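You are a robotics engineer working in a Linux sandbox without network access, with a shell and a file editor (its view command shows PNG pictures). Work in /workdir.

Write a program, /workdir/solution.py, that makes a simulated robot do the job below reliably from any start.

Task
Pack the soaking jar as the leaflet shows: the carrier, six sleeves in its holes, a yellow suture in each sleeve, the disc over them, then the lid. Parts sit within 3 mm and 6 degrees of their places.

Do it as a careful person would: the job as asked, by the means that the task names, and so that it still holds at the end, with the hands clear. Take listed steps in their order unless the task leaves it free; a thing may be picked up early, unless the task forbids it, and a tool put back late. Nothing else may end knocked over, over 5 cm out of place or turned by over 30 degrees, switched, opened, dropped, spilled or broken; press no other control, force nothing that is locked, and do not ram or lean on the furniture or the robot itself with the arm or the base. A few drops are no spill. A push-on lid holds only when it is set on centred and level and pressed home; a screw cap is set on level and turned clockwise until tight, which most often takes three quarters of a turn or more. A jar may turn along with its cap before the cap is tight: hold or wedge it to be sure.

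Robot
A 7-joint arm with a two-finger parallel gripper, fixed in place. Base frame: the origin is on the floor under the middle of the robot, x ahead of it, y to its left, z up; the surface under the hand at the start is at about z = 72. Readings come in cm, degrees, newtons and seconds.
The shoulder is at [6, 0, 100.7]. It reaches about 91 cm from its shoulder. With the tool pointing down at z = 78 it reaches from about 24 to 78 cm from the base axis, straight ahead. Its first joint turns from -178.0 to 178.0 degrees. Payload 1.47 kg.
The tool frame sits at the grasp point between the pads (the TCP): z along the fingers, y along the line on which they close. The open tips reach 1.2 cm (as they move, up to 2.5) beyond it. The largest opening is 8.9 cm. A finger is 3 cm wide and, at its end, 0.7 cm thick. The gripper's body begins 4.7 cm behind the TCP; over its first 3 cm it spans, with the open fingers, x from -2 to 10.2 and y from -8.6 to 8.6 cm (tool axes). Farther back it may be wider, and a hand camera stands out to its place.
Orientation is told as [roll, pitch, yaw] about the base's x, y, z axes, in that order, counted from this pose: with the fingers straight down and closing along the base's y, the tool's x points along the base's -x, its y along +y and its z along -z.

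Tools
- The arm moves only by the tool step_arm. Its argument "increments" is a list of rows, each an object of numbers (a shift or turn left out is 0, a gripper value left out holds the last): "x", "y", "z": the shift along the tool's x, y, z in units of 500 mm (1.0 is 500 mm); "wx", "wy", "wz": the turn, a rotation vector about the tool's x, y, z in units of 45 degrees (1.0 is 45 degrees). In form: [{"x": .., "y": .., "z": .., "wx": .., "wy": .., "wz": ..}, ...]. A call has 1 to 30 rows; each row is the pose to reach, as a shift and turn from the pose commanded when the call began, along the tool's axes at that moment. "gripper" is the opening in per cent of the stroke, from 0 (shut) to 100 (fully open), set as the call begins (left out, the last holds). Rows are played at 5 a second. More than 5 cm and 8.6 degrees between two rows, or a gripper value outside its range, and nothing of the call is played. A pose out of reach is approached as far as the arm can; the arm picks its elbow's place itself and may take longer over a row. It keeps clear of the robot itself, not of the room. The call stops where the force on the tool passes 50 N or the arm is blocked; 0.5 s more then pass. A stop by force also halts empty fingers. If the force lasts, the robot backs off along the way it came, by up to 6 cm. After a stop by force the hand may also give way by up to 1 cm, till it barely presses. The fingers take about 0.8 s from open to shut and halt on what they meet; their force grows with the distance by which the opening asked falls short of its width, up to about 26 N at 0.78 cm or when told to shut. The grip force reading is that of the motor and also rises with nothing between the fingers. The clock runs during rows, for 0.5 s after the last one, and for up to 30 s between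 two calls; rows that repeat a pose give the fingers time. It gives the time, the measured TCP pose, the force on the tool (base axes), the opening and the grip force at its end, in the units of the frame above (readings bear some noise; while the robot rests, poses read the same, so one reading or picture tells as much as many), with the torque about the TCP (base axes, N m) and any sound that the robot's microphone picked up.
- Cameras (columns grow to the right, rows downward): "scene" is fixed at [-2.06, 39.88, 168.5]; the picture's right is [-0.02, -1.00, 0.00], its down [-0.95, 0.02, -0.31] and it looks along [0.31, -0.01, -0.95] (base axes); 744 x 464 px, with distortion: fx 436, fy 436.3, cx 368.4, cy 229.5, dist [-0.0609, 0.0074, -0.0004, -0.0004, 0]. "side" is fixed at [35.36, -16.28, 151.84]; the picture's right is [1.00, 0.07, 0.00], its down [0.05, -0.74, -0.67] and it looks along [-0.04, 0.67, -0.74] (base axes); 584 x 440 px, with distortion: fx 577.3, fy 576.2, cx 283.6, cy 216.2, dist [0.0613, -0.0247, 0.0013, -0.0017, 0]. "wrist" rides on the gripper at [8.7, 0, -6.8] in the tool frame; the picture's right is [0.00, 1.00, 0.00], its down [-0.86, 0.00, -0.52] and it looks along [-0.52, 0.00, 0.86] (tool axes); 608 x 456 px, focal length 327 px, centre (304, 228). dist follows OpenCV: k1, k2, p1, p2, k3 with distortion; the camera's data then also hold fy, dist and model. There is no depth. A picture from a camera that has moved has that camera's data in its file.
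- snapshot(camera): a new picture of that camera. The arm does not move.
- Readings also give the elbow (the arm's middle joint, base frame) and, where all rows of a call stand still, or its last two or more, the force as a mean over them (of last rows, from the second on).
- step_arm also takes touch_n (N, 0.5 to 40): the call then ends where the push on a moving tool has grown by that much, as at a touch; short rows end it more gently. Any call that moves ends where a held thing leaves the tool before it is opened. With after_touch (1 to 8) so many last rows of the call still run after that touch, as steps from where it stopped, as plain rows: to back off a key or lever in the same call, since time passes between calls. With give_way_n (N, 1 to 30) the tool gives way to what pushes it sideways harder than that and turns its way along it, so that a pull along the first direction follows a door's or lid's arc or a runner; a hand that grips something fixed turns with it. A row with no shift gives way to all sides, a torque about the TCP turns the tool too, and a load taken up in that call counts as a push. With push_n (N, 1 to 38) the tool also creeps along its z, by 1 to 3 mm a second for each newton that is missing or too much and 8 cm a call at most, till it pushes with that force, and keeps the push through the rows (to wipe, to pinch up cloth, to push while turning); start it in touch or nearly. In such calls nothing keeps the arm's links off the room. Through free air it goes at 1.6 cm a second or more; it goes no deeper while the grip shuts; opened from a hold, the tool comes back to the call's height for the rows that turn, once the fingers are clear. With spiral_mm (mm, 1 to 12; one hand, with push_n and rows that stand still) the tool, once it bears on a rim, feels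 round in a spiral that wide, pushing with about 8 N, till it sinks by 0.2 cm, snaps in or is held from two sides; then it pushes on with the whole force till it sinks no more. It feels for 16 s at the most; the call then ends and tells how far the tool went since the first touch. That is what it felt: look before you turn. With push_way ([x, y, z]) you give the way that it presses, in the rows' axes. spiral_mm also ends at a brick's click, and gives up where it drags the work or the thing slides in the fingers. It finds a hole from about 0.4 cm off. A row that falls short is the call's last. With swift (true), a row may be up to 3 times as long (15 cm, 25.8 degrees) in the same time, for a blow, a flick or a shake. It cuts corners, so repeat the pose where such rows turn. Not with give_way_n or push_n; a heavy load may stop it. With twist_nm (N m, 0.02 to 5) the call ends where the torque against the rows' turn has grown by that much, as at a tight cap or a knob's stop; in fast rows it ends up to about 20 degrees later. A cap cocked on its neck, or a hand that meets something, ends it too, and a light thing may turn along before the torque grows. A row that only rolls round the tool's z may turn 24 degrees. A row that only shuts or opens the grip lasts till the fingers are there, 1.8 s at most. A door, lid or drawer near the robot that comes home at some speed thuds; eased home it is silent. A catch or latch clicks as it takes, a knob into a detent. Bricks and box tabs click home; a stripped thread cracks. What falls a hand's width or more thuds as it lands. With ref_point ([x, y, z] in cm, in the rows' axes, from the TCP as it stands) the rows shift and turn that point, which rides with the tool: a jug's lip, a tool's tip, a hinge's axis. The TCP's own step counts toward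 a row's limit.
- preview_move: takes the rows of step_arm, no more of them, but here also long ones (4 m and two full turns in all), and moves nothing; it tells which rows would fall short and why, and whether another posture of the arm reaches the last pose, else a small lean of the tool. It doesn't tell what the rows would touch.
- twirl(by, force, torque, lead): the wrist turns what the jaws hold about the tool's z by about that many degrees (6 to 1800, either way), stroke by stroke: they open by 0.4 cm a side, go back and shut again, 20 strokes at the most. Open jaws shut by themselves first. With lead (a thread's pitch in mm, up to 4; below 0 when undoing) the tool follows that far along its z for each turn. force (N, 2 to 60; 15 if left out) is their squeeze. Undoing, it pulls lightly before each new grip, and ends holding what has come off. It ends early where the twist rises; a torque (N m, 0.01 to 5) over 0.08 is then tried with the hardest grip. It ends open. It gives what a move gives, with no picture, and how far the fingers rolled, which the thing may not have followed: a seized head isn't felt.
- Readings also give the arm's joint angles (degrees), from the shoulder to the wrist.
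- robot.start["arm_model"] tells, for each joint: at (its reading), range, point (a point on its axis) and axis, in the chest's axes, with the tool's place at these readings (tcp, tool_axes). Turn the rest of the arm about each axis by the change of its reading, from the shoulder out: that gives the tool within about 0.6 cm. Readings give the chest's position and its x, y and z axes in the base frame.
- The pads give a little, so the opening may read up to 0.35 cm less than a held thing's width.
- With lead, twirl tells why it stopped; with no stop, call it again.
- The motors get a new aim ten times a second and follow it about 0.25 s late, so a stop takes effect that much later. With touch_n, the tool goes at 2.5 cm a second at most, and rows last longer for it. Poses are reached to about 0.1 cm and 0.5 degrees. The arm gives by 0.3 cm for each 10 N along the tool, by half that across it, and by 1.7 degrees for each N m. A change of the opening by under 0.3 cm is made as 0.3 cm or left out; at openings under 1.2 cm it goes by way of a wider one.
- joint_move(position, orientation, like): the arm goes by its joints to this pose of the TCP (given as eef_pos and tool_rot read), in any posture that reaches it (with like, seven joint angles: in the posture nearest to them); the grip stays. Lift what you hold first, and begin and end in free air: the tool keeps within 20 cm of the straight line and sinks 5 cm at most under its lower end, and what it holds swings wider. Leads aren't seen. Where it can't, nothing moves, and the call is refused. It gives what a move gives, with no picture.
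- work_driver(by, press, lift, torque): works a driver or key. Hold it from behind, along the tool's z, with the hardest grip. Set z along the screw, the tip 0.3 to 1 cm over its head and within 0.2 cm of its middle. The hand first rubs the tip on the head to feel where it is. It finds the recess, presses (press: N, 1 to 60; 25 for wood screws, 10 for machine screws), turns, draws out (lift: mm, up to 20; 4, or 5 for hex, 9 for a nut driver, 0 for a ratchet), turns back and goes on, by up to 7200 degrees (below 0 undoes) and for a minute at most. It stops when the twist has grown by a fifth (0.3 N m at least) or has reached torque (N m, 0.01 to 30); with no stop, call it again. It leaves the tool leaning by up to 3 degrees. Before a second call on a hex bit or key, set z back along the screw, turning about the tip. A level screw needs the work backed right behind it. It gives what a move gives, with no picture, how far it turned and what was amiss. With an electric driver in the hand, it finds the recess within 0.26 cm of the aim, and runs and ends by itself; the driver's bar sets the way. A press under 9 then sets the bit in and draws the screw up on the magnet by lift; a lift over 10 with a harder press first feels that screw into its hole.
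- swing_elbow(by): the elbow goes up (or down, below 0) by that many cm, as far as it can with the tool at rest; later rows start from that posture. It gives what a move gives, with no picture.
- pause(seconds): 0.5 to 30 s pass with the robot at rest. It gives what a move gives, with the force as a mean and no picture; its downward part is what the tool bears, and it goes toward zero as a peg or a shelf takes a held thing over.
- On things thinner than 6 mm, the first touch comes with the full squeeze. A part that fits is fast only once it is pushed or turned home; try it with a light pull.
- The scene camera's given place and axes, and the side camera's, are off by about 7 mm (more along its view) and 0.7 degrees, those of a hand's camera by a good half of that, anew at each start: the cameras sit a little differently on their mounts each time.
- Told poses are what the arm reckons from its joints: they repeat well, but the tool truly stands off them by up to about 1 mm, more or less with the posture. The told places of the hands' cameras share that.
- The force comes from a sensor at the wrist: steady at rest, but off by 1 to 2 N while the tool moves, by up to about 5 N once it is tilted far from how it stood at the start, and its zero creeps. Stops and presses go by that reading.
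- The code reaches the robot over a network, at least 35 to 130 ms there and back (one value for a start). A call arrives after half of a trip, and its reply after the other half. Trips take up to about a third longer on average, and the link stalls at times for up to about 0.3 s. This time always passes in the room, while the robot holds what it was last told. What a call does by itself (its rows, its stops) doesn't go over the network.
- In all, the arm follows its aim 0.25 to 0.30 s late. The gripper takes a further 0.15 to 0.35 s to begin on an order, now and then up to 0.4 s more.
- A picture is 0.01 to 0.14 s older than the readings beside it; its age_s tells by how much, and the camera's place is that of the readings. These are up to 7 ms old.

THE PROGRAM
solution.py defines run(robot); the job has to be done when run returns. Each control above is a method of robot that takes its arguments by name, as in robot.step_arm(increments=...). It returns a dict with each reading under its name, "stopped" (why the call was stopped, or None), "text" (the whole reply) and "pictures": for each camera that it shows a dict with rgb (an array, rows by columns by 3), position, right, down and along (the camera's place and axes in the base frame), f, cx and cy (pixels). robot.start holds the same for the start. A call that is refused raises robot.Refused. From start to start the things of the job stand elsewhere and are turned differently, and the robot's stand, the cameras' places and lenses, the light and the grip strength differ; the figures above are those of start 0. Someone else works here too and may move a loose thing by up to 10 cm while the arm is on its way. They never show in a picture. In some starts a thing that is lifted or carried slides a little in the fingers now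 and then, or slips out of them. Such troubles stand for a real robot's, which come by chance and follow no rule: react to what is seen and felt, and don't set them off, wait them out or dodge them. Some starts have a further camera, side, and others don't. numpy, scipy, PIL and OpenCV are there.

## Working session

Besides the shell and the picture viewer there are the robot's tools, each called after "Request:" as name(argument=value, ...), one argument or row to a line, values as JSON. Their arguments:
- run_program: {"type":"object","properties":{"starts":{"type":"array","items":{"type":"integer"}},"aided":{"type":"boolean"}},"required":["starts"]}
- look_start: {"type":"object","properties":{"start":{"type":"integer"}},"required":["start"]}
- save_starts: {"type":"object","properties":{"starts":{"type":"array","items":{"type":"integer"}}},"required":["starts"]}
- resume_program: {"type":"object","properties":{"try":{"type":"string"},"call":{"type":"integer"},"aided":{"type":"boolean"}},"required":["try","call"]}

Start 0 reads:
time: 0.0
eef_pos: [28.41, 40.58, 107.99]
tool_rot: [0.0, 0.0, 0.0]
ft_force: [0.0, 0.0, 0.0]
torque: [0.0, 0.0, 0.0]
grip_width: 8.88
finger_force: 0.1
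joint angles: [60.6, -3.0, 0.5, 101.7, 0.0, 81.2, -118.9]
elbow: [7.81, 3.31, 130.21]
chest position: [0.01, 0.0, 100.71]
chest axes: [[1.0, -0.0002, 0.0], [0.0002, 1.0, 0.0], [0.0, 0.0, 1.0]]
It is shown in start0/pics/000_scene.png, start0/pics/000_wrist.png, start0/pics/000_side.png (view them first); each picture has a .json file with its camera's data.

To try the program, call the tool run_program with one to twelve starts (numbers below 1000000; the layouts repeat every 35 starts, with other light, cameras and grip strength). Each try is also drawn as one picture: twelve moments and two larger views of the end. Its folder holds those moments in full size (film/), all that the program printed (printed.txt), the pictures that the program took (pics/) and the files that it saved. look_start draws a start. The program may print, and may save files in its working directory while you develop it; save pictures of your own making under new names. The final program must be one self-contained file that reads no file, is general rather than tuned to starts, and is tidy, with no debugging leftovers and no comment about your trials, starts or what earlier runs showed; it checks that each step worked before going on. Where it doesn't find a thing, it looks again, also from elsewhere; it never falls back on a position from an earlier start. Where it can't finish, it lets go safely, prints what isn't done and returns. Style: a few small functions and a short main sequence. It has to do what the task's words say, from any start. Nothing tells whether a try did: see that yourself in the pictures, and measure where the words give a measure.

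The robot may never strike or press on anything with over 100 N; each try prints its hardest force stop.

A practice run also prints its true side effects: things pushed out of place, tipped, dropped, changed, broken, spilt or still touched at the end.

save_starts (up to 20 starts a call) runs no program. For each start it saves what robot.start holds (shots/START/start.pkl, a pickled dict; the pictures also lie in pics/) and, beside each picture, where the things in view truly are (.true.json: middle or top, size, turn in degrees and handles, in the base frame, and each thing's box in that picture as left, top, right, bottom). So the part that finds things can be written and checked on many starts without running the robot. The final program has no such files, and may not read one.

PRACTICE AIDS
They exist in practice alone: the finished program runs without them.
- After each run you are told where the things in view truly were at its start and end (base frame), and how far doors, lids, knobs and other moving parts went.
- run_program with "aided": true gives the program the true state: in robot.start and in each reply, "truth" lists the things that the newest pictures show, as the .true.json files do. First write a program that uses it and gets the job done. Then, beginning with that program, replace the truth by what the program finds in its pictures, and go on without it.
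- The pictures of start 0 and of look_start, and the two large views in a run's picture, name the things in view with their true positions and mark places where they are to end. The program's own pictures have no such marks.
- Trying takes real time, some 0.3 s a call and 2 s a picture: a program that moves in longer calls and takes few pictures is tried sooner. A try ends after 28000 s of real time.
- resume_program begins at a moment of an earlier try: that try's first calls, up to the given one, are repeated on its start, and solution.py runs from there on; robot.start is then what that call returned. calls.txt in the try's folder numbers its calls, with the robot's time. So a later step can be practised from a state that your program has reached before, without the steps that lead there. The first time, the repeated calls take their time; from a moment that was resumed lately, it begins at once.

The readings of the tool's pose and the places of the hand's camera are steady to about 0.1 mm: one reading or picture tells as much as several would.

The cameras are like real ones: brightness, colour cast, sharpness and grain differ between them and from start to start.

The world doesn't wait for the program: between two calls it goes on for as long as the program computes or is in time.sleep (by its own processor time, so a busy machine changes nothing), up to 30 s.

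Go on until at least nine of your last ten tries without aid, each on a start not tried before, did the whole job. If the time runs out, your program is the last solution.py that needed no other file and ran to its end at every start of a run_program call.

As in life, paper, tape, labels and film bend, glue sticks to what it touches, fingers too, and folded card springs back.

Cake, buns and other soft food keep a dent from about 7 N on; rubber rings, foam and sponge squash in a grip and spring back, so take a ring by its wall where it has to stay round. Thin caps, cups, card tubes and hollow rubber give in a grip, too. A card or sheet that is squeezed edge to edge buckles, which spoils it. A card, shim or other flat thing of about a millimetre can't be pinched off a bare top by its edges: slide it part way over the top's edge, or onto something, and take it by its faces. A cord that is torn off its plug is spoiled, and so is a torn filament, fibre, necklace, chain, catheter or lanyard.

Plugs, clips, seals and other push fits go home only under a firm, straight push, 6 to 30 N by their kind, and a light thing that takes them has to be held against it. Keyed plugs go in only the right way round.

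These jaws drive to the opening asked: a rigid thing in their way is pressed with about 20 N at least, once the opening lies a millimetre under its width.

```bash
cd /workdir && ls -laR . | head -50 && cat start0/pics/*.json && nproc && free -g && python3 -c "import cv2, scipy, numpy; print(cv2.__version__, scipy.__version__, numpy.__version__)"; pip list 2>/dev/null
```

```text
.:
total 16
drwxr-xr-x  4 agent agent 4096 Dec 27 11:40 .
drwxr-xr-x 22 root  root  4096 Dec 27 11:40 ..
drwxr-xr-x  2 agent agent 4096 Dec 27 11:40 pics
drwxr-xr-x  3 agent agent 4096 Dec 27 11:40 start0

./pics:
total 8
drwxr-xr-x 2 agent agent 4096 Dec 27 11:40 .
drwxr-xr-x 4 agent agent 4096 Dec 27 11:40 ..

./start0:
total 12
drwxr-xr-x 3 agent agent 4096 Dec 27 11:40 .
drwxr-xr-x 4 agent agent 4096 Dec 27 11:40 ..
drwxr-xr-x 2 agent agent 4096 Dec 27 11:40 pics

./start0/pics:
total 1312
drwxr-xr-x 2 agent agent   4096 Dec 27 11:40 .
drwxr-xr-x 3 agent agent   4096 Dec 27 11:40 ..
-rw-r--r-- 1 agent agent    274 Jan  1  1970 000_scene.json
-rw-r--r-- 1 agent agent 472981 Jan  1  1970 000_scene.png
-rw-r--r-- 1 agent agent    275 Jan  1  1970 000_side.json
-rw-r--r-- 1 agent agent 401900 Jan  1  1970 000_side.png
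-rw-r--r-- 1 agent agent    192 Jan  1  1970 000_wrist.json
-rw-r--r-- 1 agent agent 440823 Jan  1  1970 000_wrist.png
{"position": [-2.06, 39.88, 168.5], "right": [-0.0194, -0.9998, 0.0], "down": [-0.951, 0.0184, -0.3086], "along": [0.3085, -0.006, -0.9512], "f": 436.0, "cx": 368.4, "cy": 229.5, "fy": 436.3, "dist": [-0.0609, 0.0074, -0.0004, -0.0004, 0], "model": "radial", "age_s": 0.099}{"position": [35.36, -16.28, 151.84], "right": [0.9978, 0.0668, 0.0], "down": [0.0495, -0.7393, -0.6716], "along": [-0.0448, 0.6701, -0.7409], "f": 577.3, "cx": 283.6, "cy": 216.2, "fy": 576.2, "dist": [0.0613, -0.0247, 0.0013, -0.0017, 0], "model": "radial", "age_s": 0.094}{"position": [19.71, 40.54, 114.76], "right": [-0.0002, 1.0, -0.0002], "down": [0.8553, 0.0003, 0.5182], "along": [0.5182, -0.0, -0.8553], "f": 326.7, "cx": 304.0, "cy": 228.0, "age_s": 0.092}2
               total        used        free      shared  buff/cache   available
Mem:               3           0           3           0           0           3
Swap:              0           0           0
4.12.0 1.16.1 2.3.5
```

View /workdir/start0/pics/000_scene.png

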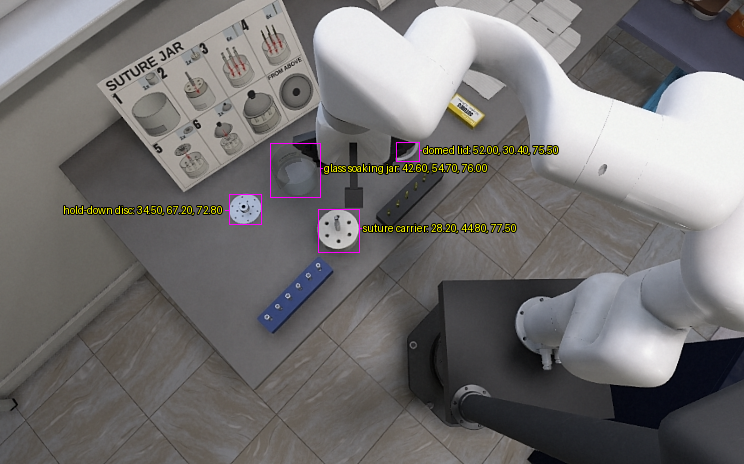

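View /workdir/start0/pics/000_wrist.png

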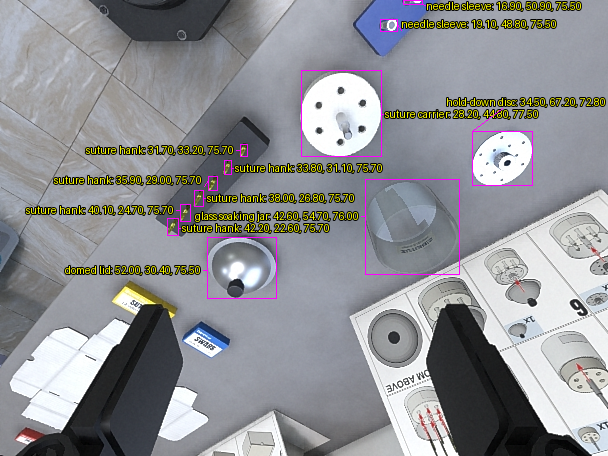

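View /workdir/start0/pics/000_side.png

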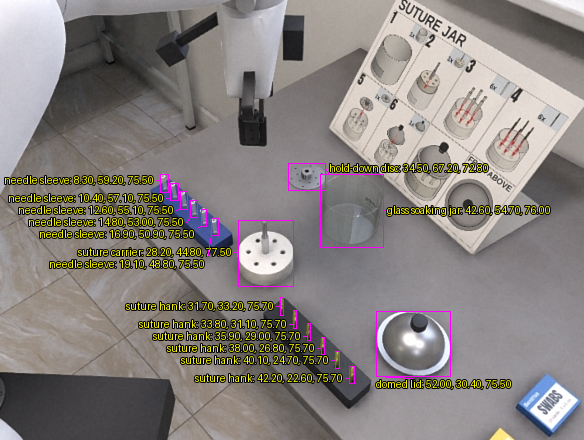

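Request:
save_starts(
  starts=[0,1,2,3,4,5,6,7,8,9,10,11,12,13,14,15,16,17,18,19],
)

```text
shots/0: start.pkl, pics/000_scene.true.json, pics/000_wrist.true.json, pics/000_side.true.json
shots/1: start.pkl, pics/000_scene.true.json, pics/000_wrist.true.json, pics/000_side.true.json
shots/2: start.pkl, pics/000_scene.true.json, pics/000_wrist.true.json, pics/000_side.true.json
shots/3: start.pkl, pics/000_scene.true.json, pics/000_wrist.true.json, pics/000_side.true.json
shots/4: start.pkl, pics/000_scene.true.json, pics/000_wrist.true.json, pics/000_side.true.json
shots/5: start.pkl, pics/000_scene.true.json, pics/000_wrist.true.json, pics/000_side.true.json
shots/6: start.pkl, pics/000_scene.true.json, pics/000_wrist.true.json, pics/000_side.true.json
shots/7: start.pkl, pics/000_scene.true.json, pics/000_wrist.true.json, pics/000_side.true.json
shots/8: start.pkl, pics/000_scene.true.json, pics/000_wrist.true.json, pics/000_side.true.json
shots/9: start.pkl, pics/000_scene.true.json, pics/000_wrist.true.json, pics/000_side.true.json
shots/10: start.pkl, pics/000_scene.true.json, pics/000_wrist.true.json, pics/000_side.true.json
shots/11: start.pkl, pics/000_scene.true.json, pics/000_wrist.true.json, pics/000_side.true.json
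shots/12: start.pkl, pics/000_scene.true.json, pics/000_wrist.true.json, pics/000_side.true.json
shots/13: start.pkl, pics/000_scene.true.json, pics/000_wrist.true.json, pics/000_side.true.json
shots/14: start.pkl, pics/000_scene.true.json, pics/000_wrist.true.json, pics/000_side.true.json
shots/15: start.pkl, pics/000_scene.true.json, pics/000_wrist.true.json, pics/000_side.true.json
shots/16: start.pkl, pics/000_scene.true.json, pics/000_wrist.true.json, pics/000_side.true.json
shots/17: start.pkl, pics/000_scene.true.json, pics/000_wrist.true.json, pics/000_side.true.json
shots/18: start.pkl, pics/000_scene.true.json, pics/000_wrist.true.json, pics/000_side.true.json
shots/19: start.pkl, pics/000_scene.true.json, pics/000_wrist.true.json, pics/000_side.true.json
```

```bash
cd /workdir && ls -R shots/0; for f in shots/0/pics/*.true.json; do echo $f; cat $f; echo; done; python3 -c "
import pickle
d=pickle.load(open('shots/0/start.pkl','rb'))
for k,v in d.items():
    if k=='pictures':
        for c,p in v.items(): print(c,{a:(b if a!='rgb' else b.shape) for a,b in p.items()})
    else: print(k,v)
"
```

```text
shots/0:
pics
start.pkl

shots/0/pics:
000_scene.json
000_scene.png
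000_scene.true.json
000_side.json
000_side.png
000_side.true.json
000_wrist.json
000_wrist.png
000_wrist.true.json
shots/0/pics/000_scene.true.json
{"time_s": 0.0, "things": [{"name": "suture carrier", "centre": [28.2, 44.8, 77.5], "size": [9.4, 9.4, 11.0], "yaw": -58.0, "tilt": 0, "foot_top_z": [72.0, 83.0], "box": [318, 209, 359, 252]}, {"name": "needle sleeve", "centre": [8.3, 59.2, 75.5], "size": [0.9, 0.9, 5.8], "yaw": -44.0, "tilt": 0, "foot_top_z": [72.6, 78.4]}, {"name": "needle sleeve", "centre": [10.4, 57.1, 75.5], "size": [0.9, 0.9, 5.8], "yaw": -44.0, "tilt": 0, "foot_top_z": [72.6, 78.4]}, {"name": "needle sleeve", "centre": [12.6, 55.1, 75.5], "size": [0.9, 0.9, 5.8], "yaw": -44.0, "tilt": 0, "foot_top_z": [72.6, 78.4]}, {"name": "needle sleeve", "centre": [14.8, 53.0, 75.5], "size": [0.9, 0.9, 5.8], "yaw": -44.0, "tilt": 0, "foot_top_z": [72.6, 78.4]}, {"name": "needle sleeve", "centre": [16.9, 50.9, 75.5], "size": [0.9, 0.9, 5.8], "yaw": -44.0, "tilt": 0, "foot_top_z": [72.6, 78.4]}, {"name": "needle sleeve", "centre": [19.1, 48.8, 75.5], "size": [0.9, 0.9, 5.8], "yaw": -44.0, "tilt": 0, "foot_top_z": [72.6, 78.4]}, {"name": "suture hank", "centre": [31.7, 33.2, 75.7], "size": [0.5, 0.5, 6.2], "yaw": -45.0, "tilt": 2, "foot_top_z": [72.6, 78.8]}, {"name": "suture hank", "centre": [33.8, 31.1, 75.7], "size": [0.5, 0.5, 6.2], "yaw": -45.0, "tilt": 2, "foot_top_z": [72.6, 78.8]}, {"name": "suture hank", "centre": [35.9, 29.0, 75.7], "size": [0.5, 0.5, 6.2], "yaw": -45.0, "tilt": 2, "foot_top_z": [72.6, 78.8]}, {"name": "suture hank", "centre": [38.0, 26.8, 75.7], "size": [0.5, 0.5, 6.2], "yaw": -45.0, "tilt": 2, "foot_top_z": [72.6, 78.8]}, {"name": "suture hank", "centre": [40.1, 24.7, 75.7], "size": [0.5, 0.5, 6.2], "yaw": -45.0, "tilt": 2, "foot_top_z": [72.6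, 78.8]}, {"name": "suture hank", "centre": [42.2, 22.6, 75.7], "size": [0.5, 0.5, 6.2], "yaw": -45.0, "tilt": 2, "foot_top_z": [72.6, 78.8]}, {"name": "hold-down disc", "centre": [34.5, 67.2, 72.8], "size": [7.6, 7.6, 1.6], "yaw": -73.0, "tilt": 0, "foot_top_z": [72.0, 73.6], "box": [229, 194, 261, 224]}, {"name": "glass soaking jar", "centre": [42.6, 54.7, 76.0], "size": [10.6, 10.6, 8.0], "yaw": 119.0, "tilt": 0, "foot_top_z": [72.0, 80.0], "box": [270, 143, 320, 197]}, {"name": "domed lid", "centre": [52.0, 30.4, 75.5], "size": [11.0, 11.0, 7.0], "yaw": -34.0, "tilt": 0, "foot_top_z": [72.0, 79.0], "box": [396, 142, 419, 161]}]}
shots/0/pics/000_side.true.json
{"time_s": 0.0, "things": [{"name": "suture carrier", "centre": [28.2, 44.8, 77.5], "size": [9.4, 9.4, 11.0], "yaw": -58.0, "tilt": 0, "foot_top_z": [72.0, 83.0], "box": [238, 220, 293, 286]}, {"name": "needle sleeve", "centre": [8.3, 59.2, 75.5], "size": [0.9, 0.9, 5.8], "yaw": -44.0, "tilt": 0, "foot_top_z": [72.6, 78.4], "box": [160, 174, 168, 192]}, {"name": "needle sleeve", "centre": [10.4, 57.1, 75.5], "size": [0.9, 0.9, 5.8], "yaw": -44.0, "tilt": 0, "foot_top_z": [72.6, 78.4], "box": [170, 183, 178, 200]}, {"name": "needle sleeve", "centre": [12.6, 55.1, 75.5], "size": [0.9, 0.9, 5.8], "yaw": -44.0, "tilt": 0, "foot_top_z": [72.6, 78.4], "box": [180, 191, 187, 209]}, {"name": "needle sleeve", "centre": [14.8, 53.0, 75.5], "size": [0.9, 0.9, 5.8], "yaw": -44.0, "tilt": 0, "foot_top_z": [72.6, 78.4], "box": [190, 200, 197, 217]}, {"name": "needle sleeve", "centre": [16.9, 50.9, 75.5], "size": [0.9, 0.9, 5.8], "yaw": -44.0, "tilt": 0, "foot_top_z": [72.6, 78.4], "box": [201, 209, 206, 226]}, {"name": "needle sleeve", "centre": [19.1, 48.8, 75.5], "size": [0.9, 0.9, 5.8], "yaw": -44.0, "tilt": 0, "foot_top_z":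 [72.6, 78.4], "box": [211, 218, 218, 235]}, {"name": "suture hank", "centre": [31.7, 33.2, 75.7], "size": [0.5, 0.5, 6.2], "yaw": -45.0, "tilt": 2, "foot_top_z": [72.6, 78.8], "box": [280, 297, 283, 315]}, {"name": "suture hank", "centre": [33.8, 31.1, 75.7], "size": [0.5, 0.5, 6.2], "yaw": -45.0, "tilt": 2, "foot_top_z": [72.6, 78.8], "box": [293, 310, 296, 328]}, {"name": "suture hank", "centre": [35.9, 29.0, 75.7], "size": [0.5, 0.5, 6.2], "yaw": -45.0, "tilt": 2, "foot_top_z": [72.6, 78.8], "box": [307, 323, 310, 340]}, {"name": "suture hank", "centre": [38.0, 26.8, 75.7], "size": [0.5, 0.5, 6.2], "yaw": -45.0, "tilt": 2, "foot_top_z": [72.6, 78.8], "box": [321, 337, 324, 354]}, {"name": "suture hank", "centre": [40.1, 24.7, 75.7], "size": [0.5, 0.5, 6.2], "yaw": -45.0, "tilt": 2, "foot_top_z": [72.6, 78.8], "box": [335, 351, 339, 368]}, {"name": "suture hank", "centre": [42.2, 22.6, 75.7], "size": [0.5, 0.5, 6.2], "yaw": -45.0, "tilt": 2, "foot_top_z": [72.6, 78.8], "box": [349, 366, 354, 383]}, {"name": "hold-down disc", "centre": [34.5, 67.2, 72.8], "size": [7.6, 7.6, 1.6], "yaw": -73.0, "tilt": 0, "foot_top_z": [72.0, 73.6], "box": [288, 163, 325, 190]}, {"name": "glass soaking jar", "centre": [42.6, 54.7, 76.0], "size": [10.6, 10.6, 8.0], "yaw": 119.0, "tilt": 0, "foot_top_z": [72.0, 80.0], "box": [320, 174, 383, 247]}, {"name": "domed lid", "centre": [52.0, 30.4, 75.5], "size": [11.0, 11.0, 7.0], "yaw": -34.0, "tilt": 0, "foot_top_z": [72.0, 79.0], "box": [376, 311, 450, 376]}]}
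shots/0/pics/000_wrist.true.json
{"time_s": 0.0, "things": [{"name": "suture carrier", "centre": [28.2, 44.8, 77.5], "size": [9.4, 9.4, 11.0], "yaw": -58.0, "tilt": 0, "foot_top_z": [72.0, 83.0], "box": [301, 70, 381, 156]}, {"name": "needle sleeve", "centre": [8.3, 59.2, 75.5], "size": [0.9, 0.9, 5.8], "yaw": -44.0, "tilt": 0, "foot_top_z": [72.6, 78.4]}, {"name": "needle sleeve", "centre": [10.4, 57.1, 75.5], "size": [0.9, 0.9, 5.8], "yaw": -44.0, "tilt": 0, "foot_top_z": [72.6, 78.4]}, {"name": "needle sleeve", "centre": [12.6, 55.1, 75.5], "size": [0.9, 0.9, 5.8], "yaw": -44.0, "tilt": 0, "foot_top_z": [72.6, 78.4]}, {"name": "needle sleeve", "centre": [14.8, 53.0, 75.5], "size": [0.9, 0.9, 5.8], "yaw": -44.0, "tilt": 0, "foot_top_z": [72.6, 78.4]}, {"name": "needle sleeve", "centre": [16.9, 50.9, 75.5], "size": [0.9, 0.9, 5.8], "yaw": -44.0, "tilt": 0, "foot_top_z": [72.6, 78.4], "box": [403, 0, 422, 4]}, {"name": "needle sleeve", "centre": [19.1, 48.8, 75.5], "size": [0.9, 0.9, 5.8], "yaw": -44.0, "tilt": 0, "foot_top_z": [72.6, 78.4], "box": [380, 19, 397, 31]}, {"name": "suture hank", "centre": [31.7, 33.2, 75.7], "size": [0.5, 0.5, 6.2], "yaw": -45.0, "tilt": 2, "foot_top_z": [72.6, 78.8], "box": [240, 144, 247, 156]}, {"name": "suture hank", "centre": [33.8, 31.1, 75.7], "size": [0.5, 0.5, 6.2], "yaw": -45.0, "tilt": 2, "foot_top_z": [72.6, 78.8], "box": [224, 160, 231, 174]}, {"name": "suture hank", "centre": [35.9, 29.0, 75.7], "size": [0.5, 0.5, 6.2], "yaw": -45.0, "tilt": 2, "foot_top_z": [72.6, 78.8], "box": [208, 176, 217, 190]}, {"name": "suture hank", "centre": [38.0, 26.8, 75.7], "size": [0.5, 0.5, 6.2], "yaw": -45.0, "tilt": 2, "foot_top_z": [72.6, 78.8], "box": [194, 190, 203, 206]}, {"name": "suture hank", "centre": [40.1, 24.7, 75.7], "size": [0.5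, 0.5, 6.2], "yaw": -45.0, "tilt": 2, "foot_top_z": [72.6, 78.8], "box": [180, 204, 190, 221]}, {"name": "suture hank", "centre": [42.2, 22.6, 75.7], "size": [0.5, 0.5, 6.2], "yaw": -45.0, "tilt": 2, "foot_top_z": [72.6, 78.8], "box": [167, 218, 178, 235]}, {"name": "hold-down disc", "centre": [34.5, 67.2, 72.8], "size": [7.6, 7.6, 1.6], "yaw": -73.0, "tilt": 0, "foot_top_z": [72.0, 73.6], "box": [472, 131, 532, 185]}, {"name": "glass soaking jar", "centre": [42.6, 54.7, 76.0], "size": [10.6, 10.6, 8.0], "yaw": 119.0, "tilt": 0, "foot_top_z": [72.0, 80.0], "box": [365, 179, 459, 274]}, {"name": "domed lid", "centre": [52.0, 30.4, 75.5], "size": [11.0, 11.0, 7.0], "yaw": -34.0, "tilt": 0, "foot_top_z": [72.0, 79.0], "box": [207, 237, 276, 298]}]}
stopped None
text time: 0.0
eef_pos: [28.41, 40.58, 107.99]
tool_rot: [0.0, 0.0, 0.0]
ft_force: [0.0, 0.0, 0.0]
torque: [0.0, 0.0, 0.0]
grip_width: 8.88
finger_force: 0.1
joint angles: [60.6, -3.0, 0.5, 101.7, 0.0, 81.2, -118.9]
elbow: [7.81, 3.31, 130.21]
chest position: [0.01, 0.0, 100.71]
chest axes: [[1.0, -0.0002, 0.0], [0.0002, 1.0, 0.0], [0.0, 0.0, 1.0]]
time 0.0
eef_pos [28.41, 40.58, 107.99]
tool_rot [0.0, 0.0, 0.0]
ft_force [0.0, 0.0, 0.0]
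torque [0.0, 0.0, 0.0]
grip_width 8.88
finger_force 0.1
joint angles [60.6, -3.0, 0.5, 101.7, 0.0, 81.2, -118.9]
elbow [7.81, 3.31, 130.21]
chest position [0.01, 0.0, 100.71]
chest axes [[1.0, -0.0002, 0.0], [0.0002, 1.0, 0.0], [0.0, 0.0, 1.0]]
scene {'position': array([ -2.06,  39.88, 168.5 ]), 'right': array([-0.0194, -0.9998,  0.    ]), 'down': array([-0.951 ,  0.0184, -0.3086]), 'along': array([ 0.3085, -0.006 , -0.9512]), 'f': 436.0, 'cx': 368.4, 'cy': 229.5, 'fy': 436.3, 'dist': array([-0.0609,  0.0074, -0.0004, -0.0004,  0.    ]), 'model': 'radial', 'age_s': 0.099, 'rgb': (464, 744, 3)}
wrist {'position': array([ 19.71,  40.54, 114.76]), 'right': array([-2.e-04,  1.e+00, -2.e-04]), 'down': array([8.553e-01, 3.000e-04, 5.182e-01]), 'along': array([ 0.5182, -0.    , -0.8553]), 'f': 326.7, 'cx': 304.0, 'cy': 228.0, 'age_s': 0.092, 'rgb': (456, 608, 3)}
side {'position': array([ 35.36, -16.28, 151.84]), 'right': array([0.9978, 0.0668, 0.    ]), 'down': array([ 0.0495, -0.7393, -0.6716]), 'along': array([-0.0448,  0.6701, -0.7409]), 'f': 577.3, 'cx': 283.6, 'cy': 216.2, 'fy': 576.2, 'dist': array([ 0.0613, -0.0247,  0.0013, -0.0017,  0.    ]), 'model': 'radial', 'age_s': 0.094, 'rgb': (440, 584, 3)}
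arm_model {'at': [60.63, -2.97, 0.47, 101.74, 0.01, 81.25, -118.88], 'range': [[-175.0, 175.0], [-116.0, 118.0], [-175.0, 175.0], [-3.0, 181.0], [-175.0, 175.0], [-95.0, 178.0], [-175.0, 175.0]], 'point': [[6.0, 0.0, 0.0], [6.0, 0.0, 0.0], [5.25, -1.33, 29.26], [7.79, 3.27, 29.53], [24.72, 33.94, 31.97], [24.72, 33.94, 31.97], [28.39, 40.59, 22.27]], 'axis': [[0.0, 0.0, 1.0], [-0.8715, 0.4904, 0.0], [-0.0254, -0.0452, 0.9987], [-0.8755, 0.4832, -0.0004], [0.4776, 0.8652, -0.1524], [-0.8755, 0.4833, -0.0002], [0.0, -0.0003, -1.0]], 'slides': [False, False, False, False, False, False, False], 'tcp': [28.39, 40.58, 7.29], 'tool_axes': [[-1.0, 0.0003, 0.0], [0.0003, 1.0, -0.0003], [0.0, -0.0003, -1.0]]}
```

Request:
save_starts(
  starts=[20,21,22,23,24,25,26,27,28,29,30,31,32,33,34],
)

```text
shots/20: start.pkl, pics/000_scene.true.json, pics/000_wrist.true.json, pics/000_side.true.json
shots/21: start.pkl, pics/000_scene.true.json, pics/000_wrist.true.json, pics/000_side.true.json
shots/22: start.pkl, pics/000_scene.true.json, pics/000_wrist.true.json, pics/000_side.true.json
shots/23: start.pkl, pics/000_scene.true.json, pics/000_wrist.true.json, pics/000_side.true.json
shots/24: start.pkl, pics/000_scene.true.json, pics/000_wrist.true.json, pics/000_side.true.json
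shots/25: start.pkl, pics/000_scene.true.json, pics/000_wrist.true.json, pics/000_side.true.json
shots/26: start.pkl, pics/000_scene.true.json, pics/000_wrist.true.json, pics/000_side.true.json
shots/27: start.pkl, pics/000_scene.true.json, pics/000_wrist.true.json, pics/000_side.true.json
shots/28: start.pkl, pics/000_scene.true.json, pics/000_wrist.true.json, pics/000_side.true.json
shots/29: start.pkl, pics/000_scene.true.json, pics/000_wrist.true.json, pics/000_side.true.json
shots/30: start.pkl, pics/000_scene.true.json, pics/000_wrist.true.json, pics/000_side.true.json
shots/31: start.pkl, pics/000_scene.true.json, pics/000_wrist.true.json, pics/000_side.true.json
shots/32: start.pkl, pics/000_scene.true.json, pics/000_wrist.true.json, pics/000_side.true.json
shots/33: start.pkl, pics/000_scene.true.json, pics/000_wrist.true.json, pics/000_side.true.json
shots/34: start.pkl, pics/000_scene.true.json, pics/000_wrist.true.json, pics/000_side.true.json
```

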